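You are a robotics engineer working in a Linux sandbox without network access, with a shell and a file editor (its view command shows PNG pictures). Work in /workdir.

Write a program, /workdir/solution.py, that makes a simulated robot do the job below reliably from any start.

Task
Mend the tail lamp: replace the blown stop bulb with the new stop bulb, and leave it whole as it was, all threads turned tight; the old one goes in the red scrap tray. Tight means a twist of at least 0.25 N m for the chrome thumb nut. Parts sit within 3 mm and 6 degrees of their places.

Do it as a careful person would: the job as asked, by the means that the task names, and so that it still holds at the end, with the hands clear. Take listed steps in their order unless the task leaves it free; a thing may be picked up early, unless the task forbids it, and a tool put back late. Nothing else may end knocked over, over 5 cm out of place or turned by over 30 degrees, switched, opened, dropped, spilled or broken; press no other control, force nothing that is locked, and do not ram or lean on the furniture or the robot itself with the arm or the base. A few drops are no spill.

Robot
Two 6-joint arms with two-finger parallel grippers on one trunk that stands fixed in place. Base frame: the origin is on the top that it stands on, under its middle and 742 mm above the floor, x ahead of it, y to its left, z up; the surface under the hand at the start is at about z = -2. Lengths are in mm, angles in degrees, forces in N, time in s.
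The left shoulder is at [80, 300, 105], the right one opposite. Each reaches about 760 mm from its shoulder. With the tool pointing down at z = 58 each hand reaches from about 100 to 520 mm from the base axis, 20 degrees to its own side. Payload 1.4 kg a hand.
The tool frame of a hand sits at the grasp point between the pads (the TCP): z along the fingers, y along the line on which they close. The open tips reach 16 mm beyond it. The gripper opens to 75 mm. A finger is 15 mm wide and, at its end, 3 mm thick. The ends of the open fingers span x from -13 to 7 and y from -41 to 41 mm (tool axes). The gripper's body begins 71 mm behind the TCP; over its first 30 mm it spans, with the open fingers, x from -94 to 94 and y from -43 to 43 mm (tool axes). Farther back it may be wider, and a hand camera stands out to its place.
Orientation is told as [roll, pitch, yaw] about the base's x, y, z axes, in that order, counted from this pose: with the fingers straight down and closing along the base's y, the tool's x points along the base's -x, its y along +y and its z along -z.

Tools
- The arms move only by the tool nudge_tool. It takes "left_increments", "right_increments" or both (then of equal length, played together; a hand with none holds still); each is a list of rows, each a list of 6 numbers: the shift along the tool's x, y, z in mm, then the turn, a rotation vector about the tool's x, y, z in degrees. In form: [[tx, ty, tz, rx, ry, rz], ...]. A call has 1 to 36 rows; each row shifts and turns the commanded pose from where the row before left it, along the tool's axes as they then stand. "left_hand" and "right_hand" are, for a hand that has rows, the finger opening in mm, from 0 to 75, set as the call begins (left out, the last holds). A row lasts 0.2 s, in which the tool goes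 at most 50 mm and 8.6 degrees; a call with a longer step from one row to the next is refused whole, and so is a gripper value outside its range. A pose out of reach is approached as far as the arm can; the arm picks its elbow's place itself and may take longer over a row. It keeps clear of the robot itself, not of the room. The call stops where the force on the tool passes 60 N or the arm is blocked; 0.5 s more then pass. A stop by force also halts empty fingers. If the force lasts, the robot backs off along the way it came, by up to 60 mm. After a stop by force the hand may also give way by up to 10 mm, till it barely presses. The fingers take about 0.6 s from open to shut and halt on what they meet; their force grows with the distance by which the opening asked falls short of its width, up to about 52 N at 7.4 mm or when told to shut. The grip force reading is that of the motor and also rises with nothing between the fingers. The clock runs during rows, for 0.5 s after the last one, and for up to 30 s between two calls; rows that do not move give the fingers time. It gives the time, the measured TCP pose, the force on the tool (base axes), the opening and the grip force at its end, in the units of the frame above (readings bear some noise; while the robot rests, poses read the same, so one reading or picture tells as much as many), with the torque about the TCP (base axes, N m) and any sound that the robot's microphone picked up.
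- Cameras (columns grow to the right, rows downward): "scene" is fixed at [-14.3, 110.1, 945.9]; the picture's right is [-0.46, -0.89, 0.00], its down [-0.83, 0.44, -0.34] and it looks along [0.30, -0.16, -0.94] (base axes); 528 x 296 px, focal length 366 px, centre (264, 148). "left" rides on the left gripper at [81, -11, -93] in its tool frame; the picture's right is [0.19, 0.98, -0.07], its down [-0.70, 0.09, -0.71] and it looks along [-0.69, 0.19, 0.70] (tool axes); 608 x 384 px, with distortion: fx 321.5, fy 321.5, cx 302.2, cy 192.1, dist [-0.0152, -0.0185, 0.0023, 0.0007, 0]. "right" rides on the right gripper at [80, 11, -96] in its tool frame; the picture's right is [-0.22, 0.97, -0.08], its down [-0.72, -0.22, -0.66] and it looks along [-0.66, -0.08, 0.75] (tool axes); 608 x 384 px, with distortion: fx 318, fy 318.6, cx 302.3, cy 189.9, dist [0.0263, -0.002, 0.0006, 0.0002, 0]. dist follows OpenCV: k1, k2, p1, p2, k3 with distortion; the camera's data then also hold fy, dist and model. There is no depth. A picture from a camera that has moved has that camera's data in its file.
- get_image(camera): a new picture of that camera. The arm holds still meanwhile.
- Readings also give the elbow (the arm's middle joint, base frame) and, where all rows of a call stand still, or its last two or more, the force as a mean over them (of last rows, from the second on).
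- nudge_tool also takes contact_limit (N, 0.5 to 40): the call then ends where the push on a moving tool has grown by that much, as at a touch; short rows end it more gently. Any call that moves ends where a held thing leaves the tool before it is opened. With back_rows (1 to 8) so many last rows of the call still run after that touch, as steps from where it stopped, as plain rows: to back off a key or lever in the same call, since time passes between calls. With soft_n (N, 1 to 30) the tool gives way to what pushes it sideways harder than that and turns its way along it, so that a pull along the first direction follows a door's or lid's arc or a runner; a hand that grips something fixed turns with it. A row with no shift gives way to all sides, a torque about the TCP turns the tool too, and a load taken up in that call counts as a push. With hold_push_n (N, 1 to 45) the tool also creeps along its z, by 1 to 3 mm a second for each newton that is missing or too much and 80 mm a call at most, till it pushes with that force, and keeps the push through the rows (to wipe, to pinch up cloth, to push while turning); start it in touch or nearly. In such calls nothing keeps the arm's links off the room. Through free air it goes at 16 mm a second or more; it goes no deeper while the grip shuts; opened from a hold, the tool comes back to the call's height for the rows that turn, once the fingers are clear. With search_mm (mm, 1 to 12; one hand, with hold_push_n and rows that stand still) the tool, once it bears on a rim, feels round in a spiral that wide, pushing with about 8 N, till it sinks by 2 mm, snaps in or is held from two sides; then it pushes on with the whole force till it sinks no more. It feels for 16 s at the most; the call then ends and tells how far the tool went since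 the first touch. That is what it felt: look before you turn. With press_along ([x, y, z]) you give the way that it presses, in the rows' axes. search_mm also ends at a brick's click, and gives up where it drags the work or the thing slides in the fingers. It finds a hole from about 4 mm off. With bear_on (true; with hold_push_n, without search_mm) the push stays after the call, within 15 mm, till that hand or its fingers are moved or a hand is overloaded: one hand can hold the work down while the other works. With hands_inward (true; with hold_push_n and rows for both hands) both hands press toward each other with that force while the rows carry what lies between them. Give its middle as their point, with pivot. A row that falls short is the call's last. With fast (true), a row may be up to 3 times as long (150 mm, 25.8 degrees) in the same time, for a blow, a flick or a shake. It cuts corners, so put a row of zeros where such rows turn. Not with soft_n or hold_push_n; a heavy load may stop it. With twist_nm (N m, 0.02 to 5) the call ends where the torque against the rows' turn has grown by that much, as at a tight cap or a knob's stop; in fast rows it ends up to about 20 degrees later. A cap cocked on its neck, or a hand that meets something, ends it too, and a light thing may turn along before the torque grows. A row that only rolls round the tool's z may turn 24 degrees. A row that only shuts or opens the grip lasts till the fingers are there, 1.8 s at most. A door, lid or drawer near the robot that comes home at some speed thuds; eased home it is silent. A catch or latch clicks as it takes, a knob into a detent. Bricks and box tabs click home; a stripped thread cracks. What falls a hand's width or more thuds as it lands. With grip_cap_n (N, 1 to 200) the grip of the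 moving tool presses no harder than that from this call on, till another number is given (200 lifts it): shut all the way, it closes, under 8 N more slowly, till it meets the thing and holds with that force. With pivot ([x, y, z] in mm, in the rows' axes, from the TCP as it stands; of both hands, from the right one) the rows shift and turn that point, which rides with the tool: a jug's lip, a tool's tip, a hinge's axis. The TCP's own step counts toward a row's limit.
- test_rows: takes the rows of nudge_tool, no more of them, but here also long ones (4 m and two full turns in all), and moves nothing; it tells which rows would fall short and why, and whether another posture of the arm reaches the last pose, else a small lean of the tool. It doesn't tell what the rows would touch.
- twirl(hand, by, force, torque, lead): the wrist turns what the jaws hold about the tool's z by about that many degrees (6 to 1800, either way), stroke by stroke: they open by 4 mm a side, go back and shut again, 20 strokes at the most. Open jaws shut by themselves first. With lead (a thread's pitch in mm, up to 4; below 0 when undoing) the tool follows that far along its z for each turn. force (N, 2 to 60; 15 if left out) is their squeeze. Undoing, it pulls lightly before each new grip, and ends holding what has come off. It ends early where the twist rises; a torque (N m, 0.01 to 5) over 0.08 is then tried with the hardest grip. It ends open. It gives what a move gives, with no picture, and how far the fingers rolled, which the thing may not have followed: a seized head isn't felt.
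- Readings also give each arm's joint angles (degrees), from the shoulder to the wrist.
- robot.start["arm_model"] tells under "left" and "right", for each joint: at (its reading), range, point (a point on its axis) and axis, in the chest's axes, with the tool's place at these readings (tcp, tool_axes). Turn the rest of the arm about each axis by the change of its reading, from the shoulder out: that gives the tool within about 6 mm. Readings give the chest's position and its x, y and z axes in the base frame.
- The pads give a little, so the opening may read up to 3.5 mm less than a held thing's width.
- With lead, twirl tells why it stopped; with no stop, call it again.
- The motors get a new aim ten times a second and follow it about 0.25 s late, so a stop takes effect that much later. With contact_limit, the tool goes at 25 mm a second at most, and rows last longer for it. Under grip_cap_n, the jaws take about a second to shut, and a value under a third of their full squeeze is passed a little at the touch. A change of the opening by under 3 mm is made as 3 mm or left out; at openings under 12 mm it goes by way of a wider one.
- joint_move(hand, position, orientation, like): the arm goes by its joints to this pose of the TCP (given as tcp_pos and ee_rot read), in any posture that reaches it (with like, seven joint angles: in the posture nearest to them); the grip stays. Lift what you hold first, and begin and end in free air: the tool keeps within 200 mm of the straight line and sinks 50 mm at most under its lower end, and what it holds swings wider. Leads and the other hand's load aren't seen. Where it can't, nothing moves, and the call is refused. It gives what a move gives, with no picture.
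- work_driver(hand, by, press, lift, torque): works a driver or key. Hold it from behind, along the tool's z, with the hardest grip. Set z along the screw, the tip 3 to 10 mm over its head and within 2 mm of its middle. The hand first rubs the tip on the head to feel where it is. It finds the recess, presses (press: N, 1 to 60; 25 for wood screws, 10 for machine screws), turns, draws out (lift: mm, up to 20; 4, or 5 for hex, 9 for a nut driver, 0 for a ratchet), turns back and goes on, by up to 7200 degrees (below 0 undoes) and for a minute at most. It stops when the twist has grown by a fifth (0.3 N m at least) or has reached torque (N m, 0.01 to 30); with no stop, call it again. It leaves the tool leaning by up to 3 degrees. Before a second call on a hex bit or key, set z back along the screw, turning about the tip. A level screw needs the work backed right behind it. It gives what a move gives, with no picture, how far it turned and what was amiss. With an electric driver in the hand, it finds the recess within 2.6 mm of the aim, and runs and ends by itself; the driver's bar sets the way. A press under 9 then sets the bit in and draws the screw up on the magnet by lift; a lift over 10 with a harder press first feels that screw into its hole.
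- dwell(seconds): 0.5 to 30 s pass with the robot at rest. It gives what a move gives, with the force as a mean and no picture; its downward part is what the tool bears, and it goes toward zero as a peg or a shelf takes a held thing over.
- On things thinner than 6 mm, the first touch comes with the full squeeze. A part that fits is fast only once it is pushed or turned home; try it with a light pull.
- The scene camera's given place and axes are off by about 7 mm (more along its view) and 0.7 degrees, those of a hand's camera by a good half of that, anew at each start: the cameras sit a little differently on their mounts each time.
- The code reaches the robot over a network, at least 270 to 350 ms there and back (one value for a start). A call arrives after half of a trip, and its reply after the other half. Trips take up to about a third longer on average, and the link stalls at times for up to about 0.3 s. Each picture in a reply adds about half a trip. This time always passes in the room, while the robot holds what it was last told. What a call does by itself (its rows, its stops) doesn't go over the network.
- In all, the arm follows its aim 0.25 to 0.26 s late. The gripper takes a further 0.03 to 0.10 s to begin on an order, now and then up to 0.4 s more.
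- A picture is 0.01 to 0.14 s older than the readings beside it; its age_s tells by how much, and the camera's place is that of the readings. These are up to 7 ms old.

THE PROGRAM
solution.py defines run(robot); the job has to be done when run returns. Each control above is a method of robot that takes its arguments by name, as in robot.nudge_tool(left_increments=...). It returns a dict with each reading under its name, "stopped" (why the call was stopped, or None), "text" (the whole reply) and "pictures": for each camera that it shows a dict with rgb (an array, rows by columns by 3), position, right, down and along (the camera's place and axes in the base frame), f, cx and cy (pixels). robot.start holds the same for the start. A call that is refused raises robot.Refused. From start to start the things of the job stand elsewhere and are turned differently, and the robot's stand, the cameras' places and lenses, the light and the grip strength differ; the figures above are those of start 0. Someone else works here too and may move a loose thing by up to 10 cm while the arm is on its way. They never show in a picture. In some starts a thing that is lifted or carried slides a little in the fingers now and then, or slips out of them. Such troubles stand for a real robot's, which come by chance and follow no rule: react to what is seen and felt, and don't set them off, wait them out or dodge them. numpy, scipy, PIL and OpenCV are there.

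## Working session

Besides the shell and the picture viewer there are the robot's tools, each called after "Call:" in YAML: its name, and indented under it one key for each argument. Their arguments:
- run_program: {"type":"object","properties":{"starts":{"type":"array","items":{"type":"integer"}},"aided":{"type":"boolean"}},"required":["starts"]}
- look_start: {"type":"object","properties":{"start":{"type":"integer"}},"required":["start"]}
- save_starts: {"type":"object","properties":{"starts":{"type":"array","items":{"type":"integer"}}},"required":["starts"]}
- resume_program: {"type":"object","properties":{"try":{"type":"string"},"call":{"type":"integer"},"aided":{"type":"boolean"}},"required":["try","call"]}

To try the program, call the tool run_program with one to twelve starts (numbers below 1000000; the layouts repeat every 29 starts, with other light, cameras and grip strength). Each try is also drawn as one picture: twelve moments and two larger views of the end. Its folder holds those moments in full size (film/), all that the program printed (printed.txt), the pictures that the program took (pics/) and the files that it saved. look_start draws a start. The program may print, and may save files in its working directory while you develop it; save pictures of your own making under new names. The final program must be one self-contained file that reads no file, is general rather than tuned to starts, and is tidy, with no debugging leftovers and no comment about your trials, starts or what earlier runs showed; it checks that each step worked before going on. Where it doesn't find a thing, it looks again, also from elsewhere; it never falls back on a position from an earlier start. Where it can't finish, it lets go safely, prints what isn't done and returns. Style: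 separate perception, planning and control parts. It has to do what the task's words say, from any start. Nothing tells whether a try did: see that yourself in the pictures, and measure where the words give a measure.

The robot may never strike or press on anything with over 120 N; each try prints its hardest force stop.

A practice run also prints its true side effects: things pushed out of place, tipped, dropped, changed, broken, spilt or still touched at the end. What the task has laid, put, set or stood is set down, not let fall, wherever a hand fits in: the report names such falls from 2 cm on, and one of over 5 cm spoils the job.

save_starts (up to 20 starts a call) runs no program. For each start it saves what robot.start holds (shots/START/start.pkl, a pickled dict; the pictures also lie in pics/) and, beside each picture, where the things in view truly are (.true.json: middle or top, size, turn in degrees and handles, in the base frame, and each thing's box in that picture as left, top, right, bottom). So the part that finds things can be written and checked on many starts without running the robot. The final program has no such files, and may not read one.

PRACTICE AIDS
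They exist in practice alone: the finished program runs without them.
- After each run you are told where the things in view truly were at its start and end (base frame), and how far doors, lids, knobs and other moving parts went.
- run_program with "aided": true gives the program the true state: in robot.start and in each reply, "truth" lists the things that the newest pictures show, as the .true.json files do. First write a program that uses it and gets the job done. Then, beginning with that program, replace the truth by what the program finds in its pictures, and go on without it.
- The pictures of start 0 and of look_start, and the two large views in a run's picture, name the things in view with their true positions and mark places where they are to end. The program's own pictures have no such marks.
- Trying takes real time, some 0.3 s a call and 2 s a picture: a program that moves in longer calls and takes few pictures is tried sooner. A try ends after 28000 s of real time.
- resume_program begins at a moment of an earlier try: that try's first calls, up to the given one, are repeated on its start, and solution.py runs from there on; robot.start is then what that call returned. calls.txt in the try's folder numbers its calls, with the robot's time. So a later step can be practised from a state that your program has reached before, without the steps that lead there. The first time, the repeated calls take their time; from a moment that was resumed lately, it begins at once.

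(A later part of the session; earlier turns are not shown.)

```bash
cd /workdir && cat src/10_geometry.py src/20_shape.py
```

```text
import functools
import itertools
from collections import namedtuple

import cv2
import numpy as np
from scipy import ndimage
from scipy.spatial import ConvexHull
from scipy.spatial.transform import Rotation


# ======================================================================
# Geometry: poses are 4 x 4 matrices, lengths in mm, angles in degrees
# ======================================================================

X, Y, Z = np.eye(3)


def pose(axes=np.eye(3), origin=(0, 0, 0)):
    result = np.eye(4)
    result[:3, :3] = axes
    result[:3, 3] = origin
    return result


def shift(x=0.0, y=0.0, z=0.0):
    return pose(origin=(x, y, z))


def cross_matrix(v):
    return np.array([[0, -v[2], v[1]], [v[2], 0, -v[0]], [-v[1], v[0], 0]])


def turn(axis, angle):
    k, a = cross_matrix(axis), np.radians(angle)
    return pose(np.eye(3) + np.sin(a) * k + (1 - np.cos(a)) * k @ k)


def inverse(p):
    return pose(p[:3, :3].T, -p[:3, :3].T @ p[:3, 3])


def apply(p, points):
    return np.asarray(points, float) @ p[:3, :3].T + p[:3, 3]


def unit(v):
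    return v / np.maximum(np.linalg.norm(v, axis=-1, keepdims=True), 1e-12)


def from_step(step):
    """The pose made of a shift step[:3] and a rotation vector step[3:]."""
    spin = np.asarray(step[3:], float)
    result = turn(unit(spin), np.linalg.norm(spin))
    result[:3, 3] = step[:3]
    return result


def step_between(a, b):
    """The shift and rotation vector, in the axes of pose a, that lead to pose b."""
    m = inverse(a) @ b
    return np.r_[m[:3, 3], Rotation.from_matrix(m[:3, :3]).as_rotvec(degrees=True)]


def heading(v):
    return np.degrees(np.arctan2(v[1], v[0]))


def wrap(angle, period=360.0):
    return (angle + period / 2) % period - period / 2


def angle_between(a, b):
    return np.degrees(np.arccos(np.clip(unit(a) @ unit(b), -1, 1)))


def flat_pose(x, y, z, yaw):
    return shift(x, y, z) @ turn(Z, yaw)


def raised(p, height):
    return shift(z=height) @ p


def distance(a, b):
    """How far two poses are apart, seen from above."""
    return np.linalg.norm(a[:2, 3] - b[:2, 3])


def ramp(value, low, high):
    return np.clip((value - low) / (high - low), 0, 1)


def lattice(xs, ys, zs):
    return np.array(list(itertools.product(xs, ys, zs)), float)


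def distance_to_rod(points, a, b, radius):
    along = ((points - a) @ (b - a) / ((b - a) @ (b - a))).clip(0, 1)
    return np.linalg.norm(points - a - along[..., None] * (b - a), axis=-1) - radius


def spread_about(frame, sigmas):
    """The spread of a thing's pose if it may shift and turn so much in a frame given in its own axes."""
    carry = np.kron(np.eye(2), frame[:3, :3])
    carry[:3, 3:] = np.radians(cross_matrix(frame[:3, 3]) @ frame[:3, :3])
    return carry * sigmas


# ======================================================================
# Perception: shapes, and how they are fitted to the edges in a picture
# ======================================================================

class Shape:
    """Convex solids and drawn lines; tells which edges are seen from where.

    Each edge holds its two ends and the normals of the faces beside it.
    """

    def __init__(self, edges=np.zeros((0, 4, 3)), sharp=np.zeros(0, bool), solids=()):
        self.edges, self.sharp, self.solids = edges, sharp, list(solids)

    @classmethod
    def solid(cls, *corners, crease=50):
        points = np.vstack(corners).astype(float)
        hull = ConvexHull(points)
        normals = hull.equations[:, :3]
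        edges = np.array([[*points[np.delete(hull.simplices[i], k)], normals[i], normals[j]]
                          for i, beside in enumerate(hull.neighbors) for k, j in enumerate(beside)
                          if j > i and normals[i] @ normals[j] < 0.99999])
        sharp = (edges[:, 2] * edges[:, 3]).sum(1) < np.cos(np.radians(crease))
        return cls(edges, sharp, [np.unique(hull.equations.round(5), axis=0)])

    @classmethod
    def line(cls, points, facing=Z, closed=True):
        points = np.asarray(points, float)
        pairs = zip(points, np.roll(points, -1, axis=0)) if closed else zip(points, points[1:])
        edges = np.array([[a, b, facing, facing] for a, b in pairs])
        return cls(edges, np.ones(len(edges), bool))

    def __add__(self, other):
        return Shape(np.vstack([self.edges, other.edges]), np.r_[self.sharp, other.sharp],
                     self.solids + other.solids)

    def blank(self):
        """The same bulk, hiding what is behind it, without edges of its own."""
        return Shape(solids=self.solids)

    def at(self, place):
        edges = self.edges @ place[:3, :3].T
        edges[:, :2] += place[:3, 3]
        return Shape(edges, self.sharp, [planes @ inverse(place) for planes in self.solids])

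    def sized(self, factor):
        return Shape(self.edges * [[factor], [factor], [1], [1]], self.sharp,
                     [planes * [1, 1, 1, factor] for planes in self.solids])

    def hides(self, points, eye, slack=0.15):
        hidden = np.zeros(len(points), bool)
        for planes in self.solids:
            start = points @ planes[:, :3].T + planes[:, 3] + slack
            slope = planes[:, :3] @ eye + planes[:, 3] + slack - start
            crossing = -start / np.where(np.abs(slope) < 1e-9, 1e-9, slope)
            enter = np.where(slope <= -1e-9, crossing, 0).max(1).clip(0, None)
            leave = np.where(slope > -1e-9, crossing, 1).min(1).clip(None, 1)
            hidden |= enter < leave
        return hidden

    def contour(self, eye):
        """The ends of the edges that show as outline or crease, hidden or not."""
        front = ((eye - self.edges[:, :1]) * self.edges[:, 2:]).sum(2) > 0
        return self.edges[(front[:, 0] != front[:, 1]) | (front.all(1) & self.sharp), :2]

    def outline(self, eye, spacing=0.011):
        """Visible points on the contour, about spacing radians apart, and their tangents."""
        ends = self.contour(eye)
        rays = unit(ends - eye)
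        spans = np.linalg.norm(rays[:, 0] - rays[:, 1], axis=1)
        marks = np.arange(spacing / 2, spans.sum(), spacing)
        total = np.cumsum(spans)
        index = np.minimum(np.searchsorted(total, marks), len(spans) - 1)
        along = ends[index, 1] - ends[index, 0]
        points = ends[index, 1] - along * ((total[index] - marks) / spans[index])[:, None]
        seen = ~self.hides(points, eye)
        return points[seen], unit(along[seen])


class Picture:
    """One camera picture: its optics, its colours and its edges."""

    DIRECTIONS = 12

    def __init__(self, data):
        self.rgb = np.ascontiguousarray(data["rgb"]).astype(np.float32)
        self.size = np.array(self.rgb.shape[1::-1])
        self.focal = np.array([data["f"], data.get("fy", data["f"])], float)
        self.centre = np.array([data["cx"], data["cy"]], float) - 0.5
        self.dist = np.array(data.get("dist", np.zeros(5)), float)
        u, _, vt = np.linalg.svd(np.array([data["right"], data["down"], data["along"]]).T)
        self.stated = pose(u @ vt, data["position"])
        self.tone = cv2.GaussianBlur(np.log(self.rgb + 30), (0, 0), 0.7)
        self.slopes = [cv2.Scharr(self.tone, -1, *order, scale=1 / 32) for order in ((1, 0), (0, 1))]
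        self.grain = float(min(np.median(np.linalg.norm(s, axis=2)) for s in self.slopes))
        self._nearness = None

    def project(self, points):
        """Pixels of points given in the camera's axes."""
        flat = (points[..., :2] / np.maximum(points[..., 2:], 1)).clip(-1.6, 1.6)
        x, y = flat[..., 0], flat[..., 1]
        k1, k2, p1, p2, k3 = self.dist
        r2 = np.minimum(x * x + y * y, 2.6)
        gain = 1 + r2 * (k1 + r2 * (k2 + r2 * k3))
        bent = np.stack([x * gain + 2 * p1 * x * y + p2 * (r2 + 2 * x * x),
                         y * gain + 2 * p2 * x * y + p1 * (r2 + 2 * y * y)], -1)
        return bent * self.focal + self.centre

    def rays(self, pixels):
        """Unit rays, in the camera's axes, through pixels."""
        bent = (np.asarray(pixels, float).reshape(-1, 1, 2) - self.centre) / self.focal
        flat = cv2.undistortPoints(bent, np.eye(3), self.dist)[:, 0]
        return unit(np.c_[flat, np.ones(len(flat))])

    def shows(self, points, border=3):
        pixels = self.project(points)
        return ((pixels > border) & (pixels < self.size - 1 - border)).all(-1) & (points[..., 2] > 15)

    @staticmethod
    def sample(image, pixels):
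        grid = np.atleast_3d(pixels.T).T if pixels.ndim < 3 else pixels
        values = cv2.remap(image, np.ascontiguousarray(grid, np.float32), None, cv2.INTER_LINEAR,
                           borderMode=cv2.BORDER_REPLICATE)
        return values.reshape(pixels.shape[:-1] + image.shape[2:])

    def clarity(self, strength):
        """From 0 for an edge lost in the grain to 1 for a plain one."""
        excess = np.maximum(strength - 1.3 * self.grain, 0)
        return excess / (excess + self.grain + 0.006)

    def nearness(self):
        """For a wide and a narrow reach and each direction: how near a clear edge is."""
        if self._nearness is None:
            wide, narrow = [], []
            dx, dy = np.meshgrid(np.arange(-4, 5), np.arange(-4, 5))
            for a in np.arange(self.DIRECTIONS) * np.pi / self.DIRECTIONS:
                c, s = float(np.cos(a)), float(np.sin(a))
                kernel = np.exp(-(dx * c + dy * s) ** 2 / 0.5 - (dy * c - dx * s) ** 2 / 7).astype(np.float32)
                gx, gy = (cv2.filter2D(slope, -1, kernel / kernel.sum()) for slope in self.slopes)
                across = np.sqrt(np.square(gx * c + gy * s) @ np.ones(3, np.float32))
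                along = np.sqrt(np.square(gy * c - gx * s) @ np.ones(3, np.float32))
                beside = [cv2.warpAffine(across, np.float32([[1, 0, k * c], [0, 1, k * s]]), tuple(self.size))
                          for k in (-1, 1)]
                near = self.clarity(across) * ((across >= np.maximum(*beside)) & (across > 2.2 * along))
                narrow.append(cv2.GaussianBlur(cv2.dilate(near, np.ones((3, 3))), (0, 0), 0.9))
                for _ in range(6):
                    near = np.maximum(near, 0.8 * cv2.dilate(near, np.ones((3, 3))))
                wide.append(near)
            self._nearness = np.array([wide, narrow], np.float16)
        return self._nearness

    def edges_across(self, pixels, normals, reach):
        """Offset along each normal to the likeliest edge within reach, and its clarity."""
        steps = np.arange(-reach - 0.5, reach + 0.75, 0.5)
        tangents = normals @ [[0, 1], [-1, 0]]
        line = pixels[:, None] + steps[:, None] * normals[:, None]
        gx, gy = (sum(self.sample(slope, line + k * tangents[:, None]) for k in (-1.4, 0, 1.4)) / 3
                  for slope in self.slopes)
        across, along = (np.linalg.norm(gx * v[:, 0, None, None] + gy * v[:, 1, None, None], axis=2)
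                         for v in (normals, tangents))
        across = cv2.GaussianBlur(across, (3, 1), 0)
        before, here, after = across[:, :-2], across[:, 1:-1], across[:, 2:]
        clarity = self.clarity(here) * ((here > before) & (here >= after) & (here > 1.5 * along[:, 1:-1]))
        offsets = steps[1:-1] + (0.25 * (after - before) / np.maximum(2 * here - before - after, 1e-9)).clip(-1, 1)
        best = np.arange(len(pixels)), (clarity * np.exp(-(offsets / reach) ** 2)).argmax(1)
        return offsets[best], clarity[best]


class Trace:
    """A shape's visible outline in a picture, and how it moves with the shape's pose."""

    def __init__(self, picture, shape, place, screen):
        points, tangents = shape.outline(inverse(place)[:3, 3])
        seen = apply(place, points)
        keep = picture.shows(seen) & ~screen.hides(seen, np.zeros(3))
        self.points, tangents, seen = points[keep], tangents[keep], seen[keep]
        self.pixels = picture.project(seen)
        by_axis = np.stack([picture.project(seen + 0.01 * axis) - self.pixels for axis in place[:3, :3].T], 2) * 100
        self.normals = unit(np.einsum("nij,nj->ni", by_axis, tangents)) @ [[0, 1], [-1, 0]]
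        self.motion = np.concatenate([by_axis, np.radians(np.cross(self.points[:, None], by_axis))], 2)


class Fit:
    """The pose of a shape in the camera's axes that lays its outline on the picture's edges.

    The pose is guess @ from_step(spread @ u), where u has unit variance beforehand.
    screen is what else, in the camera's axes, may hide the shape.
    """

    EDGE_SIGMA = 0.8

    def __init__(self, picture, shape, guess, spread, screen=Shape(), tries=4):
        self.picture, self.shape, self.guess, self.spread, self.screen = picture, shape, guess, spread, screen
        self.place, self.merit, self.match, self.count, self.strain = guess, -np.inf, 0.0, 0, 0.0
        self.information = np.zeros((6, 6))
        for seed in self._seeds(tries):
            self._refine(seed)

    def _seeds(self, tries):
        """Rough poses from a random search that narrows round by round."""
        trace = Trace(self.picture, self.shape, self.guess, self.screen)
        count = len(trace.pixels)
        if count < 8:
            return []
        seeds = [np.zeros(self.spread.shape[1])]
        some = slice(None, None, 1 + count // 220)
        pixels, motion = trace.pixels[some], trace.motion[some] @ self.spread
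        metric = np.einsum("nij,nik->jk", motion, motion) / len(pixels)
        if np.trace(metric) < 1.5 ** 2 or not tries:
            return seeds
        angles = np.arctan2(trace.normals[some, 1], trace.normals[some, 0])
        direction = np.round(angles * Picture.DIRECTIONS / np.pi).astype(int) % Picture.DIRECTIONS
        rng = np.random.default_rng(0)
        best = np.array(seeds)
        for level, reach, keep in ((0, 1e3, 60), (0, 4, 40), (0, 2.5, 30), (1, 1.5, 16), (1, 0.8, tries)):
            scatter = np.linalg.cholesky(np.linalg.inv(metric / reach ** 2 + np.eye(len(metric)) / 1.5))
            trials = np.vstack([best, np.repeat(best, 4000 // len(best), axis=0)])
            trials[len(best):] += rng.normal(size=trials[len(best):].shape) @ scatter.T
            moved = pixels + (trials @ motion.reshape(-1, len(metric)).T).reshape(len(trials), -1, 2)
            moved = (moved + 0.5).astype(int).clip(0, self.picture.size - 1)
            scores = self.picture.nearness()[level][direction, moved[..., 1], moved[..., 0]].mean(1, dtype=float)
            scores -= 0.003 * (trials ** 2).sum(1)
            best = []
            while len(best) < keep and scores.max() > -np.inf:
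                best.append(trials[scores.argmax()])
                apart = trials - best[-1]
                scores[((apart @ metric) * apart).sum(1) < 2.0 ** 2] = -np.inf
            best = np.array(best)
        return seeds + list(best)

    def _refine(self, u):
        for reach in (3.5, 3, 2.5, 2, 2, 1.5, 1.5, 1.5):
            trace = Trace(self.picture, self.shape, self.guess @ from_step(self.spread @ u), self.screen)
            if len(trace.pixels) < 8:
                return
            offsets, clarity = self.picture.edges_across(trace.pixels, trace.normals, reach)
            weights = clarity ** 2 / (1 + (offsets / (0.4 * reach)) ** 2) / self.EDGE_SIGMA ** 2
            rows = np.einsum("ni,nij->nj", trace.normals, trace.motion)
            information = rows.T @ (rows * weights[:, None])
            u = u + np.linalg.solve(self.spread.T @ information @ self.spread + np.eye(len(u)),
                                    self.spread.T @ rows.T @ (weights * offsets) - u)
        support = clarity * np.exp(-(offsets / 1.2) ** 2)
        merit = support.sum() / (len(support) + 10) - 0.002 * u @ u
        if merit > self.merit:
            self.place, self.information = self.guess @ from_step(self.spread @ u), information
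            self.merit, self.match, self.count = merit, support.mean(), len(support)
            self.strain = np.linalg.norm(u)


def ring(radius, z=0.0, x=0.0, y=0.0, corners=24, phase=0.0):
    a = np.radians(phase) + np.arange(corners) * 2 * np.pi / corners
    return np.c_[x + radius * np.cos(a), y + radius * np.sin(a), np.full(corners, z)]


def oblong(half_x, half_y, z=0.0, radius=0.0):
    """A level rectangle round the z axis, its corners rounded with that radius."""
    arc = np.radians(np.linspace(0, 90, 6 if radius else 1))
    return np.array([[sx * (half_x - radius) + radius * np.cos(a + k * np.pi / 2),
                      sy * (half_y - radius) + radius * np.sin(a + k * np.pi / 2), z]
                     for k, (sx, sy) in enumerate([(1, 1), (-1, 1), (-1, -1), (1, -1)]) for a in arc])


def block(half_x, half_y, low, high, radius=0.0):
    return Shape.solid(oblong(half_x, half_y, low, radius), oblong(half_x, half_y, high, radius))


def lathed(*profile, **options):
    """A convex solid of revolution through the (radius, z) pairs."""
    return Shape.solid(*(ring(radius, z) for radius, z in profile), **options)


def rod(a, b, radius):
    """The bulk round the line from a to b."""
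    normals = unit(np.delete(lattice(*[(-1, 0, 1)] * 3), 13, axis=0))
    return Shape(solids=[np.c_[normals, -np.maximum(normals @ a, normals @ b) - radius]])
```

```bash
cd /workdir && cat src/30_parts.py
```

```text
# ======================================================================
# Perception: what the things look like. The lamp's make is always the same, but its
# size varies, so all its measures are multiplied by one factor that is found by sight.
# ======================================================================

FINGERS_DOWN = pose(np.diag([-1.0, 1.0, -1.0]))
FINGER_OUTLINE = np.array([[7.21, 16.33, -35], [7.09, 7.21, -12.97], [6.97, 2.41, 13.84], [6.97, -0.32, 13.84],
                           [-3.77, -0.32, 13.93], [-16.63, -0.26, 0], [-34.83, 1.0, -20], [-50.22, 2.05, -37]])


def finger_outline(opening):
    """The edges of both fingers that a hand camera sees, in the tool's axes."""
    one = FINGER_OUTLINE + [0, opening / 2, 0]
    return Shape.line(one, X, closed=False) + Shape.line(one * [1, -1, 1], X, closed=False)


def hand_bulk(opening, pad=0.9):
    """The fingers and the gripper's body as a screen, in the tool's axes."""
    def section(z, back, thick):
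        return [[x, y + opening / 2, z] for x in (back - pad, 7.2 + pad) for y in (-0.3 - pad, thick + pad)]
    sections = [section(14 + pad, -4, 2.4), section(-13, -29, 7.2), section(-56, -76, 26), section(-72, -94, 26)]
    bulk = Shape.solid(oblong(56, 70, -62) - 38 * X, oblong(56, 70, -75) - 38 * X)
    for side in (1, -1):
        for a, b in zip(sections, sections[1:]):
            bulk += Shape.solid(np.array(a + b) * [1, side, 1])
    return bulk.blank()


class Thing:
    """Something on the bench whose make is known; pose is None while its place isn't.

    BOXES hold it. Other things are put down ELBOW_ROOM farther from it than from anything else.
    """

    ELBOW_ROOM = 0.0
    size, in_hand = 1.0, None

    def __init__(self, name, place=None):
        self.name, self.pose, self.design = name, place, self.outline()

    def outline(self):
        return Shape()

    @property
    def shape(self):
        return self.design.sized(self.size)

    @property
    def boxes(self):
        return self.size * np.array(self.BOXES, float)

    def bulk(self, margin=0.0):
        return Shape(solids=[np.c_[np.vstack([-np.eye(3), np.eye(3)]), np.r_[low, -high] - margin]
                             for low, high in self.boxes])

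    def cloud(self):
        return np.vstack([lattice(*(np.linspace(a, b, 2 + int((b - a) / 18)) for a, b in box.T)) for box in self.boxes])

    def distance(self, points):
        boxes = self.boxes
        beyond = np.abs(apply(inverse(self.pose), points)[..., None, :] - boxes.mean(1)) - np.ptp(boxes, axis=1) / 2
        return (np.linalg.norm(beyond.clip(0), axis=-1) + beyond.max(-1).clip(None, 0)).min(-1)


class Housing(Thing):
    """What is bolted to the bench. Its frame lies on the bench under its middle, x toward the red lens."""

    STUD_X, SOCKET_X, PLATE_TOP = 115.0, 39.65, 49.5
    BOXES = [((-125, -24, 0), (125, 24, PLATE_TOP)), ((7, -17, 0), (13, 17, 55)), ((66, -17, 0), (73, 17, 55)),
             ((69, -55, 0), (110, 55, 7)), ((-110, -55, 0), (-69, 55, 7)),
             ((112, -3, 0), (118, 3, 71)), ((-118, -3, 0), (-112, 3, 71))]

    def outline(self):
        shape = block(124.7, 24.15, 43, self.PLATE_TOP, 16) + Shape.line(ring(16.95, self.PLATE_TOP, self.SOCKET_X))
        foot = Shape.line(oblong(19.9, 54.75, 3.2)) + block(13, 21, 0, 45).blank()
        foot += Shape.line(ring(5, 7.5, y=41.7)) + Shape.line(ring(5, 7.5, y=-41.7))
        stud = Shape.line(ring(11.1, 52.5)) + lathed((2.8, 52.5), (2.8, 70))
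        rib = block(2.75, 17, self.PLATE_TOP, 54.7)
        for end in (1, -1):
            shape += foot.at(shift(end * 89.3)) + stud.at(shift(end * self.STUD_X))
            shape += rib.at(shift(self.SOCKET_X + end * 29.9))
        return shape


class Loose(Thing):
    """A thing that is searched for. Its frame lies in the middle of its underside.

    INSIDE are points within it, and AROUND points beside which the bench shows.
    It looks alike in WAYS turns about z, and is tried in steps of YAW_STEP.
    """

    WAYS, YAW_STEP = 2, 6

    def colour(self, view):
        """An image that is one where its colour shows."""
        return 1 - view.coloured(355, 12, 0.55)

    def likeness(self, view, places):
        """From 0 to 1: whether its middle may be at these points, by marks of its own."""
        return 1.0

    def lying(self):
        """Its pose at rest on the point of the bench under it."""
        return np.eye(4)

    def alike(self, place):
        return [place @ turn(Z, 360 * k / self.WAYS) for k in range(self.WAYS)]


class Tray(Loose):
    FLOOR = 4.0
    BOXES = [((-60, -49, 0), (60, 49, FLOOR)), ((-60, -49, 0), (-47, 49, 28)), ((47, -49, 0), (60, 49, 28)),
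             ((-60, -49, 0), (60, -37, 28)), ((-60, 37, 0), (60, 49, 28))]
    INSIDE = lattice([0, -42, -21, 21, 42], [0, -33, 33], [20])
    AROUND = np.vstack([lattice([-76, 76], [-25, 0, 25], [12]), lattice([-36, -12, 12, 36], [-65, 65], [12])])

    def colour(self, view):
        return view.coloured(0, 20, 0.27)


class Part(Loose):
    """A piece of the lamp.

    The fingers take it across WIDTH with the force SQUEEZE, GRIP_HEIGHT above its underside, after
    opening by ROOM more. RISE above its seat it is clear of the lamp; ENTRY above it, it meets
    what holds it in place; LANDING above it, it comes to rest when it is put on.
    It may lie off by SLACK in the fingers and by PLAY in its seat.
    """

    ROOM, LANDING = 16.0, 0.0

    def __init__(self, name, housing, x, seated=True):
        self.housing, self.x, self.seated = housing, x, seated
        super().__init__(name, self.seat if seated else None)

    @property
    def size(self):
        return self.housing.size

    @property
    def seat(self):
        return self.housing.pose @ shift(self.x * self.size, 0, self.SEAT_HEIGHT * self.size)

    @property
    def width(self):
        return self.WIDTH * self.size

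    @property
    def opening(self):
        return min(self.width + self.ROOM, 75.0)

    def steadied(self, spread):
        """That spread without any turn about its axis, if it is round."""
        return spread * np.c_[[1, 1, 1, 1, 1, self.WAYS == 2]]

    def settings(self):
        """Poses in which it can be let go over a point, each with a cost."""
        return [(self.lying(), 0.0)]

    def grasps(self):
        """Poses of the tool in its frame, each with a cost and whether it can be seated so."""
        return [(shift(z=self.GRIP_HEIGHT - 10 + abs(pitch) / 10) @ turn(Y, pitch) @ shift(z=10) @ FINGERS_DOWN,
                 abs(pitch) / 4, True) for pitch in (0, -10, 10, -20, 20, -30)]


class Nut(Part):
    BOXES = [((-11.5, -11.5, 0), (11.5, 11.5, 14.9))]
    INSIDE = np.vstack([[0, 0, 8], ring(8.5, 14.9, corners=10), ring(6, 6, corners=6)])
    AROUND = ring(24, 7.5, corners=16)
    WAYS, YAW_STEP = 12, 360
    WIDTH, SQUEEZE, GRIP_HEIGHT, ROOM = 24.8, 30.0, 19.5, 14.0
    SEAT_HEIGHT, RISE, ENTRY, LANDING, PITCH = 61.7, 30.0, 10.5, 5.5, 0.9
    SLACK, PLAY = (1.2, 0.5, 1.2, 0.7, 2, 0.1), (0.5, 0.5, 2.5, 0.7, 0.7, 0)

    def outline(self):
        return lathed((12.4, 0), (12.1, 14.9)) + Shape.line(ring(3.04, 14.9)) + Shape.line(ring(3.04), -Z)


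class Surround(Part):
    BOXES = [((-129, -29, 0), (-77, 29, 9)), ((77, -29, 0), (129, 29, 9)),
             ((-77, -29, 0), (77, -23, 9)), ((-77, 23, 0), (77, 29, 9))]
    INSIDE = np.vstack([lattice([100, 86, 120, -86, -100, -120], [0, -17, 17], [9]),
                        lattice([-60, -20, 20, 60], [-26, 26], [5])])
    AROUND = np.vstack([lattice([-65, -40, 0, 40, 65], [-10, 10], [5]), lattice([-143, 143], [-12, 12], [5]),
                        lattice([-110, -60, 0, 60, 110], [-41, 41], [5])])
    YAW_STEP = 3
    WIDTH, SQUEEZE, GRIP_HEIGHT = 57.7, 40.0, 17.5
    SEAT_HEIGHT, RISE, ENTRY = 52.7, 46.0, 19.5
    SLACK, PLAY = (1.5, 0.5, 1.2, 0.7, 1.5, 0.7), (0.7, 0.7, 3, 1, 1, 0.4)

    def outline(self):
        holes = [Shape.line(ring(3.6, 9, end * Housing.STUD_X)) for end in (1, -1)]
        return sum(holes, block(130, 28.85, 0, 9, 20) + Shape.line(oblong(77.45, 23.4, 9)))


class Lens(Part):
    BOXES = [((-38, -24, 0), (38, 24, 37.45))]
    INSIDE = lattice([0, -29, 29], [0, -16, 16], [18, 4, 33])
    AROUND = np.vstack([lattice([-62, 62], [-15, 0, 15], [18]), lattice([-28, -10, 10, 28], [-48, 48], [18])])
    WIDTH, SQUEEZE, GRIP_HEIGHT, ROOM = 45.0, 20.0, 26.0, 20.0
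    SEAT_HEIGHT, RISE, ENTRY = 49.6, 44.0, 6.0
    SLACK, PLAY = (1.5, 0.5, 1.2, 1, 2, 1), (1.5, 1.5, 2.5, 2.5, 2.5, 2)

    def outline(self):
        dome = Shape.solid(oblong(36.5, 23.35, 0, 7.1), oblong(36, 21.9, 32.7, 7.1), oblong(32.9, 19, 37.45, 5.1),
                           crease=100)
        return dome + Shape.line(oblong(38.6, 25.9, 0.7, 2.7))

    def colour(self, view):
        return view.coloured(0, 20, 0.5)


class Bulb(Part):
    """Its frame lies in the middle of its glass, z away from its cap."""

    GLASS, CAP, LENGTH, LYING_TILT = 11.9, 7.37, 31.5, 81.0
    BOXES = [((-10, -10, -14), (10, 10, 10)), ((-7, -7, -LENGTH), (7, 7, -14))]
    INSIDE = np.vstack([lattice([0], [0, -6, 6], [0, -6, 6]), lattice([0], [-3, 3], [-15, -19, -23, -26, -28])])
    AROUND = np.vstack([lattice([0], [-22, 22], [-8, 3]), lattice([0], [-16, 16], [-30, -21, 16]),
                        lattice([0], [-6, 6], [-42, 22])])
    WAYS, YAW_STEP = 24, 10
    WIDTH, SQUEEZE, ROOM = 23.8, 24.0, 13.0
    SEAT_HEIGHT, RISE, ENTRY, LANDING = 65.5, 34.0, 15.5, 10.0
    SLACK, PLAY = (1.2, 0.5, 1.2, 4, 4, 4), (1, 1, 4, 3, 3, 0)

    def outline(self):
        angles = np.radians(np.arange(-30, 90, 15))
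        glass = lathed((7.25, -13.9), *zip(self.GLASS * np.cos(angles), self.GLASS * np.sin(angles)), crease=89)
        return glass + lathed((9.5, -11.3), (9.5, -14.4)) + lathed((self.CAP, -14.4), (self.CAP, -self.LENGTH))

    def lying(self):
        return shift(z=self.GLASS * self.size) @ turn(Y, self.LYING_TILT)

    def settings(self):
        leaning = [(shift(z=self.size * (self.LENGTH * np.cos(a) + self.CAP * np.sin(a))) @ turn(Y, np.degrees(a)),
                    8 - 6 * a) for a in np.radians([45, 32, 20])]
        return super().settings() + leaning

    def alike(self, place):
        return super().alike(place) if place[2, 2] > 0.98 else [place]

    def grasps(self):
        """From above, or slanting so that a lying bulb can be stood up, or askew to get at it in a corner."""
        grasps = [(turn(Z, flip) @ turn(Y, pitch) @ shift(z=5.5) @ FINGERS_DOWN, abs(pitch) / 4, True)
                  for pitch in (0, -12, -24) for flip in (0, 180)]
        for slant, roll, skew, flip in itertools.product((48, 53, 58, 68, 81, 96, 111), (0, 15, -15), (0, 20, -20),
                                                         (0, 180)):
            grasp = turn(Z, roll) @ turn(Y, -slant) @ turn(Z, flip + skew) @ shift(z=7 + abs(roll) / 6)
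            seats = slant < 60 and not (roll or skew or flip)
            cost = abs(slant - 53) / 20 if seats else abs(slant - 81) / 30 + abs(roll) / 5 + abs(skew) / 10
            grasps.append((grasp @ FINGERS_DOWN, 12 + cost, seats))
        return grasps


class NewBulb(Bulb):
    ELBOW_ROOM = 25.0

    def likeness(self, view, places):
        """Its glass is paler than the bench."""
        glass, bench = (np.median(view.read(view.pallor, places[:, None] + ring(radius, corners=8)), axis=1)
                        for radius in (5, 24))
        return ramp(glass / (bench + 1), 1.3, 1.8)


class Lamp:
    """The housing and all its parts."""

    def __init__(self, place):
        housing = self.housing = Housing("lamp", place)
        self.nuts = [Nut("nut at the red end", housing, Housing.STUD_X),
                     Nut("nut at the amber end", housing, -Housing.STUD_X)]
        self.surround = Surround("surround", housing, 0)
        self.lens = Lens("red lens", housing, Housing.SOCKET_X)
        self.amber_lens = Lens("amber lens", housing, -Housing.SOCKET_X)
        self.old_bulb = Bulb("blown bulb", housing, Housing.SOCKET_X)
        self.new_bulb = NewBulb("new bulb", housing, Housing.SOCKET_X, seated=False)
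        self.parts = self.nuts + [self.surround, self.lens, self.amber_lens, self.old_bulb, self.new_bulb]

    def shape(self):
        """The housing with what is seated on it, in its own frame."""
        back = inverse(self.housing.pose)
        return sum((part.shape.at(back @ part.pose) for part in self.parts if part.seated), self.housing.shape)

    def resize(self, size):
        offsets = {part: inverse(part.seat) @ part.pose for part in self.parts if part.seated}
        self.housing.size = size
        for part, offset in offsets.items():
            part.pose = part.seat @ offset
```

```bash
cd /workdir && cat src/40_calibration.py src/45_view.py
```

```text
# ======================================================================
# Perception: where the hands truly are
# ======================================================================

SIDES = ("right", "left")


class Linkage:
    """One arm's kinematics, with the errors between its motors and its fingertips."""

    LINKS = np.array([264.04, 252.2, 74.0])
    ELBOW_BEND = 13.77
    SHOULDER_OUT = 20.0
    TCP = np.array([44.0, 0.0, 166.3])
    LOW = np.array([-148.0, -88, 2, -88, 2, -118])
    HIGH = np.array([173.0, 118, 175, 88, 178, 118])
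    # Likely size of the errors: joint zeros, sag of three joints, the foot's place, the tool's place.
    SPREAD = np.array([1.5, 1.8, 1.8, 2.2, 1.8, 3.2, 0.1, 0.25, 0.6,
                       2, 2, 2, 0.3, 0.3, 0.01, 0.8, 0.5, 0.8, 0.2, 0.2, 0.2])

    def __init__(self, side, errors=np.zeros(len(SPREAD)), stand=np.eye(4)):
        self.side, self.errors = side, errors
        self.sense = 1 if side == "right" else -1
        self.foot = stand @ shift(60, -300 * self.sense, 105) @ from_step(errors[9:15])
        self.tool = FINGERS_DOWN @ shift(*self.TCP) @ from_step(errors[15:])

    def leans(self, q):
        return np.radians(np.cumsum(q[1:4]) - [0, self.ELBOW_BEND, 0])

    def deviation(self, q):
        loads = np.cumsum((np.sin(self.leans(q)) * [9, 6, 1.2] - [0, 6, 0])[::-1])[::-1]
        return self.errors[:6] + np.r_[0, self.errors[6:9] * loads, 0, 0]

    def tool_pose(self, q):
        q = q + self.deviation(q)
        leans = self.leans(q)
        wrist = shift(self.SHOULDER_OUT + self.LINKS @ np.sin(leans), 0, self.LINKS @ np.cos(leans))
        return (self.foot @ turn(Z, self.sense * q[0]) @ wrist @ turn(Y, q[1:4].sum() - 180)
                @ turn(X, self.sense * (90 - q[4])) @ turn(Z, -self.sense * q[5]) @ self.tool)

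    def rods(self, q):
        """The column, upper arm, forearm and hand, each as two ends and a radius."""
        leans = self.leans(q + self.deviation(q))
        links = self.LINKS[:, None] * np.c_[np.sin(leans), np.zeros(3), np.cos(leans)]
        points = np.cumsum([[0, 0, -105], [self.SHOULDER_OUT, 0, 105], links[0], links[1], 2.6 * links[2]], axis=0)
        points = apply(self.foot @ turn(Z, self.sense * (q[0] + self.errors[0])), points)
        return list(zip(points, points[1:], (47, 42, 42, 65)))

    def joints_for(self, tool):
        """The joint readings at that pose; they leave the joints' range if it is out of reach."""
        wrist = inverse(self.foot) @ tool @ inverse(self.tool)
        swing = heading(wrist[:3, 3])
        m = turn(Z, -swing) @ wrist
        lean = np.pi + np.arctan2(m[0, 2], m[2, 2])
        upper, fore, last = self.LINKS
        out, up = m[0, 3] - self.SHOULDER_OUT - last * np.sin(lean), m[2, 3] - last * np.cos(lean)
        bend = np.arccos(np.clip((out ** 2 + up ** 2 - upper ** 2 - fore ** 2) / (2 * upper * fore), -1, 1))
        shoulder = np.degrees(np.arctan2(out, up) - np.arctan2(fore * np.sin(bend), upper + fore * np.cos(bend)))
        elbow = np.degrees(bend) + self.ELBOW_BEND if bend > 0.25 else -90.0
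        true = np.array([self.sense * swing, shoulder, elbow, np.degrees(lean) - shoulder - elbow,
                         90 + self.sense * np.degrees(np.arcsin(np.clip(m[1, 2], -1, 1))),
                         -self.sense * np.degrees(np.arctan2(m[1, 0], m[1, 1]))])
        return true - self.deviation(true - self.deviation(true))

    def leeway(self, q):
        """How far the joints are from the ends of their ranges."""
        return min((q - self.LOW).min(), (self.HIGH - q).min())


def camera_mount(picture, tool, opening):
    """A hand camera's pose in the tool's axes, from where it sees the fingers."""
    stated = inverse(tool) @ picture.stated
    spread = spread_about(stated, [2.4, 2.4, 5, 0.25, 0.25, 0.25])
    return inverse(Fit(picture, finger_outline(opening), inverse(stated), spread).place)


class Sighting:
    """The lamp as one hand camera saw it at given joint readings."""

    PLAY = np.array([0.7, 0.7, 0.5, 0.2, 0.2, 0.2])

    def __init__(self, side, q, in_tool, information, size):
        self.side, self.q, self.in_tool, self.size = side, q, in_tool, size
        carry = spread_about(inverse(in_tool), np.ones(6))
        information = carry.T @ information @ carry
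        self.weight = np.linalg.solve(np.eye(6) + information * self.PLAY ** 2, information)
        self.linear = None


class Calibration:
    """Both arms' errors and the lamp's size, from all sightings of the lamp.

    The bench frame, in which all places are told, lies near the robot's base frame but is tied to
    the lamp, with z = 0 on the bench. stand is the base frame in it.
    """

    def __init__(self, mounts, lamp):
        self.mounts, self.sightings = mounts, []
        self.lamp = shift(z=-lamp[2, 3]) @ lamp
        self.mean = np.r_[np.zeros(2 * len(Linkage.SPREAD)), lamp[:3, 3], heading(lamp[:3, 0]), 1.0]
        self.spread = np.r_[Linkage.SPREAD, Linkage.SPREAD, 15, 15, 4, 4, 0.05]
        self.state, self.covariance = np.zeros(len(self.mean)), np.eye(len(self.mean))
        self.linkages, self.stand, self.size = self._unpack(self.state)

    def _unpack(self, state):
        values = self.mean + self.spread * state
        stand = self.lamp @ inverse(flat_pose(*values[-5:-1]))
        linkages = {side: Linkage(side, errors, stand) for side, errors in zip(SIDES, values[:-5].reshape(2, -1))}
        return linkages, stand, values[-1]

    def _lamp_in_camera(self, model, side, q, size):
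        """Where a lamp of that size would be to look as the model has it."""
        linkages, _, true_size = model
        place = inverse(linkages[side].tool_pose(q) @ self.mounts[side]) @ self.lamp
        place[:3, 3] *= size / true_size
        return place

    def _miss(self, model, sighting):
        """The step from the tool's pose by the model to its pose by the sighting."""
        expected = self.mounts[sighting.side] @ self._lamp_in_camera(model, sighting.side, sighting.q, sighting.size)
        return step_between(inverse(expected), inverse(sighting.in_tool))

    def _neighbours(self):
        return [self._unpack(self.state + 1e-3 * axis) for axis in np.eye(len(self.state))]

    def expect(self, side, q):
        """The lamp's likely pose in a hand camera's axes and the spread of that pose."""
        place, *others = (self._lamp_in_camera(model, side, q, self.size)
                          for model in [self._unpack(self.state)] + self._neighbours())
        slopes = np.array([step_between(place, other) for other in others]).T * 1e3
        doubt = 1.5 * slopes @ self.covariance @ slopes.T + np.diag([1.5] * 3 + [0.5] * 3) ** 2
        return place, np.linalg.cholesky(doubt)

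    def add(self, side, q, fit):
        """Takes a fit of the lamp in; returns the tool's present play, as a step in its axes."""
        new = Sighting(side, q, self.mounts[side] @ fit.place, fit.information, self.size)
        self.sightings.append(new)
        for turn_number in range(4):
            model, neighbours = self._unpack(self.state), None
            normal, pull = np.eye(len(self.state)), -self.state
            for sighting in self.sightings:
                if sighting.linear is None or np.abs(sighting.linear[0] - self.state).max() > 0.4:
                    neighbours = neighbours or self._neighbours()
                    miss = self._miss(model, sighting)
                    slopes = np.array([self._miss(other, sighting) - miss for other in neighbours]).T * 1e3
                    sighting.linear = self.state, miss, slopes
                state, miss, slopes = sighting.linear
                miss = miss + slopes @ (self.state - state)
                weight = sighting.weight / (1 + miss @ sighting.weight @ miss / 20 if turn_number else 1)
                normal, pull = normal + slopes.T @ weight @ slopes, pull - slopes.T @ weight @ miss
            self.covariance = np.linalg.inv(normal)
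            self.state = self.state + self.covariance @ pull
        model = self.linkages, self.stand, self.size = self._unpack(self.state)
        return Sighting.PLAY ** 2 * (new.weight @ self._miss(model, new))


# ======================================================================
# Perception: finding things
# ======================================================================

class View:
    """A picture with its camera's pose on the bench.

    robot is the robot's bulk in the camera's axes, and joints are those of the arm that bears the camera.
    """

    def __init__(self, name, picture, camera, robot=Shape(), joints=None):
        self.name, self.picture, self.camera, self.robot, self.joints = name, picture, camera, robot, joints
        self.hsv = cv2.cvtColor(cv2.GaussianBlur(picture.rgb, (0, 0), 0.8), cv2.COLOR_RGB2HSV)
        self.pallor = self.hsv[..., 2] * (1 - self.hsv[..., 1])
        reach = 3 if name == "scene" else 5
        even = cv2.medianBlur(picture.rgb, reach)
        self.tint = -np.diff(np.log(cv2.GaussianBlur(even, (0, 0), reach / 5) + 4), axis=2)

    def pixels(self, points):
        return self.picture.project(apply(inverse(self.camera), points))

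    def shows(self, points):
        return self.picture.shows(apply(inverse(self.camera), points))

    def read(self, image, points):
        """The values of an image where the points show, and zero outside it."""
        pixels = (self.pixels(points) + 0.5).astype(int).clip(0, self.picture.size - 1)
        return image[pixels[..., 1], pixels[..., 0]] * self.shows(points)

    def ground(self, pixels, height=0.0):
        """Where the rays through the pixels come down to that height."""
        rays, eye = self.picture.rays(pixels) @ self.camera[:3, :3].T, self.camera[:3, 3]
        return eye + rays * (height - eye[2]) / np.minimum(rays[:, 2:], -0.02)

    def uncovered(self, things, step=4):
        """An image that is zero where the robot or these things show, and one elsewhere."""
        pixels = np.stack(np.meshgrid(*(np.arange(step / 2 - 0.5, n, step) for n in self.picture.size)), -1)
        hidden = (self.robot.at(self.camera) + things).hides(self.ground(pixels.reshape(-1, 2)), self.camera[:3, 3])
        free = cv2.erode(1 - hidden.reshape(pixels.shape[:2]).astype(np.float32), np.ones((3, 3)))
        return cv2.resize(free, tuple(self.picture.size))

    def coloured(self, hue, spread, saturation):
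        return ((1 - ramp(np.abs(wrap(self.hsv[..., 0] - hue)), spread, spread + 5))
                * ramp(self.hsv[..., 1], saturation - 0.08, saturation + 0.08))

    def fit(self, shape, guess, spread, others=Shape(), tries=4):
        """Fits a shape near a pose on the bench; the result's pose is on the bench too."""
        back = inverse(self.camera)
        spread = np.diag(spread) if np.ndim(spread) == 1 else spread
        fit = Fit(self.picture, shape, back @ guess, spread, self.robot + others.at(back), tries)
        fit.pose = self.camera @ fit.place
        return fit


def find_lamp(view):
    """The pose of the whole lamp, from an amber patch with a red one beside it, or None."""
    bright = view.hsv[..., 2] / np.median(view.hsv[..., 2])
    amber = view.coloured(31, 12, 0.64) * ramp(bright, 0.9, 1.3)
    red = view.coloured(357, 17, 0.56)
    top = lattice(np.linspace(-30, 30, 5), (-16, 0, 16), [Housing.PLATE_TOP + 28])
    spots = lattice(range(60, 520, 5), range(-420, 420, 5), [0])
    shares = view.read(amber, spots[:, None] + np.vstack([ring(r, top[0, 2], corners=8) for r in (8, 18)])).mean(1)
    spots = spots[np.argsort(-shares)[:250]]
    guesses = []
    for yaw in range(0, 360, 6):
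        near, far = (spots[:, None] + apply(turn(Z, yaw), top + x * X) for x in (0, 2 * Housing.SOCKET_X))
        scores = view.read(amber, near).mean(1) * view.read(red, far).mean(1)
        guesses += [(score, flat_pose(*spot, yaw) @ shift(Housing.SOCKET_X, 0, -5))
                    for score, spot in zip(scores, spots) if score > 0.25]
    if not guesses:
        return None
    best = max(score for score, _ in guesses)
    mean = np.mean([guess for score, guess in guesses if score > 0.85 * best], axis=0)
    fit = view.fit(Lamp(np.eye(4)).shape(), flat_pose(*mean[:3, 3], heading(mean[:3, 0])), [6, 6, 15, 1, 1, 4])
    if fit.match < 0.3:
        return None
    middle = view.ground(view.pixels(apply(fit.pose, 60 * Z)), 55)[0]
    return flat_pose(middle[0], middle[1], -5, heading(fit.pose[:3, 0]))


class BenchColour:
    """The tint of the bare bench in one camera."""

    def __init__(self, views, things):
        points = lattice(range(80, 360, 8), range(-480, 480, 8), [0])
        tints = np.vstack([np.stack([view.read(view.tint[..., k], points) for k in (0, 1)], 1)
                           [view.read(view.uncovered(things), points) > 0.99] for view in views])
        self.mean, self.weight = np.median(tints, axis=0), np.eye(2) / 0.04 ** 2
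        for _ in range(4):
            usual = tints[self._oddness(tints) < 2.6]
            self.mean = usual.mean(0)
            values, axes = np.linalg.eigh(np.cov(usual.T))
            self.weight = axes / (values + np.square([0.005, 0.025])) @ axes.T

    def _oddness(self, tints):
        return np.sqrt(((tints - self.mean) @ self.weight * (tints - self.mean)).sum(-1))

    def bare(self, view):
        """An image that is one where the bare bench shows."""
        return 1 - ramp(self._oddness(view.tint), 2.7, 4.3)


class Search:
    """Looks for one loose thing in one view, by its colour and its figure against the bench."""

    def __init__(self, view, thing, bare, others):
        """bare is the image of the bare bench, others the bulk of the other things."""
        self.view, self.thing, self.others = view, thing, others
        self.valid = view.uncovered(others)
        self.like, self.bare = self.valid * thing.colour(view) * (1 - bare), self.valid * bare
        self.inside, self.around = thing.size * thing.INSIDE, thing.size * thing.AROUND

    def scores(self, place, offsets=np.zeros((1, 3))):
        """From 0 to 1: how well it would match at that pose, moved by each of the offsets."""
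        inside, around = (offsets[:, None] + apply(place, points) for points in (self.inside, self.around))
        like, seen = (self.view.read(image, inside).mean(1) for image in (self.like, self.valid))
        bare, rim = (self.view.read(image, around).mean(1) for image in (self.bare, self.valid))
        return ((like / (seen + 0.03) * (bare + 0.02) / (rim + 0.05)) ** 2 * ramp(seen, 0.15, 0.5)
                * self.thing.likeness(self.view, offsets + place[:3, 3]))

    def candidates(self, middle, radius):
        """Rough poses within radius of a point, the best first, each with its score."""
        rest = self.thing.lying()
        spots = np.mgrid[-radius:radius:3.0, -radius:radius:3.0, 0:1].reshape(3, -1).T
        spots = spots[np.linalg.norm(spots, axis=1) < radius] + [middle[0], middle[1], 0]
        heart = spots + apply(rest, self.inside[0]) * Z
        spots = spots[(self.view.read(self.like, heart) > 0.6) & (spots[:, 0] > 20)]
        if np.ptp(self.inside[:, 1]) < 25:
            spots = spots[self.view.read(self.valid - self.bare, spots[:, None] + ring(30, 10)).mean(1) < 0.55]
        spots = spots[np.random.default_rng(0).permutation(len(spots))[:1200]]
        rests = [turn(Z, yaw) @ rest for yaw in range(0, 360, self.thing.YAW_STEP)]
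        offsets = np.array([spots - apply(place, self.inside[0]) * (X + Y) for place in rests])
        scores = np.array([self.scores(place, some) for place, some in zip(rests, offsets)])
        found = []
        while len(found) < 3 and scores.max(initial=0) > 0.25:
            best = np.unravel_index(scores.argmax(), scores.shape)
            near = np.linalg.norm(offsets - offsets[best], axis=2) < 40
            yaws = wrap((np.arange(len(rests)) - best[0]) * self.thing.YAW_STEP)[:, None] + 0 * scores
            top = near & (np.abs(yaws) < 35) & (scores > 0.93 * scores[best])
            found.append((flat_pose(*offsets[top].mean(0), yaws[top].mean()) @ rests[best[0]], scores[best]))
            scores[near] = 0
        return found

    def confirm(self, guess):
        """Its exact pose near a guess, or None if it isn't there."""
        if len(self.thing.design.edges):
            spread = spread_about(inverse(pose(guess[:3, :3])), [3, 3, 1.5, 0.3, 0.3, min(self.thing.YAW_STEP, 8)])
            fit = self.view.fit(self.thing.shape, guess, spread[:, :5 if self.thing.YAW_STEP == 360 else 6], self.others)
            if fit.match < 0.3:
                return None
            guess = fit.pose
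        return guess if self.scores(guess)[0] > 0.3 else None

    def find(self, middle, radius):
        found = sorted(self.candidates(middle, radius), key=lambda c: distance(c[0], shift(*middle)) / 600 - c[1])
        poses = (self.confirm(guess) for guess, _ in found)
        return next((place for place in poses if place is not None), None)


class Clutter:
    """How high unknown things stand on the bench, carved out by the rays that reach the bare bench."""

    CELL, CORNER, CELLS = 10.0, np.array([0.0, -720, 0]), (70, 145, 32)
    UNSEEN_HEIGHT, LEAFLET_SLOPE = 60.0, 1.4

    def __init__(self, views, colours, known):
        """known is the bulk of the things that are kept track of one by one."""
        self.points = self.CORNER + self.CELL * np.moveaxis(np.indices(self.CELLS), 0, -1)
        free, blocked = np.zeros((2, *self.CELLS))
        for view in views:
            bare = cv2.blur(colours[view.name].bare(view), (3, 3))
            verdicts = view.read(view.uncovered(known) * (2 * bare - 1), self.points)
            free, blocked = free + (verdicts > 0.7), blocked + (verdicts < -0.5) * (0.5 if view.name == "scene" else 1)
        solid = (np.cumsum(free, axis=2) == 0) & (blocked > 0)
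        self.heights = (solid * (self.points[..., 2] + self.CELL)).max(2)
        self.bare = free[..., 0] > 0
        self.heights[~self.bare & (blocked[..., 0] < 2)] = self.UNSEEN_HEIGHT
        self.leaflet = self._lean_leaflet()
        floor = self.points[:, :, 0].reshape(-1, 3)
        covered = known.hides(floor + Z, 1e5 * Z).reshape(self.CELLS[:2])
        beside = ndimage.binary_dilation(covered, iterations=6) & (blocked[..., 0] < 2)
        self.heights[beside | ndimage.binary_dilation(covered, iterations=1)] = 0
        self.field = self.CELL * (ndimage.distance_transform_edt(self.points[..., 2] >= self.heights[..., None]) - 0.5)
        self.elbow_room = self.CELL * ndimage.distance_transform_edt(self.bare)

    def _lean_leaflet(self):
        """Takes the longest straight foot of anything tall for that of the leaflet, which leans away.

        Sets the heights behind it to its slope, and returns its bulk.
        """
        floor = self.points[:, :, 0]
        foot = floor[ndimage.binary_dilation(self.bare) & ~self.bare & (np.linalg.norm(floor, axis=2) < 620)
                     & ndimage.binary_dilation(self.heights > 200, iterations=2)]
        lines = [(np.abs((foot - point) @ turn(Z, yaw)[:3, 0]) < 7, yaw)
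                 for yaw in range(-70, 71, 2) for point in foot[::3] if point @ turn(Z, yaw)[:3, 0] > 200]
        on_line, yaw = max(lines, key=lambda line: line[0].sum(), default=(np.zeros(0), 0))
        if on_line.sum() < 15:
            return Shape()
        frame = flat_pose(*foot[on_line].mean(0), yaw)
        left, right = np.percentile(apply(inverse(frame), foot[on_line])[:, 1], [2, 98])
        behind, along, _ = np.moveaxis(apply(inverse(frame), floor), -1, 0)
        covered = (along > left - 60) & (along < right + 60) & (behind > -5)
        slope = self.LEAFLET_SLOPE * behind + 10
        self.heights[covered] = np.minimum(self.heights, slope)[covered]
        covered &= (along > left) & (along < right) & (behind > 5)
        self.heights[covered], self.bare[covered] = slope[covered], False
        return Shape.solid(lattice([0, 200], [left, right], [0]), lattice([200], [left, right], [280])).at(frame).blank()

    def look_up(self, table, points):
        where = np.moveaxis((points - self.CORNER) / self.CELL, -1, 0)[:table.ndim]
        return ndimage.map_coordinates(table, where, order=1, mode="nearest")

    def add(self, middle, radius, height=30.0):
        """Notes that something has turned up there."""
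        away = np.linalg.norm((self.points - middle)[..., :2], axis=-1) - radius
        self.field = np.minimum(self.field, np.maximum(away, self.points[..., 2] - height))
        self.elbow_room = np.minimum(self.elbow_room, away[..., 0])

    def distance(self, points):
        return self.look_up(self.field, points)

    def room(self, points):
        """How far the bench was seen bare all round the points."""
        return self.look_up(self.elbow_room, points)
```

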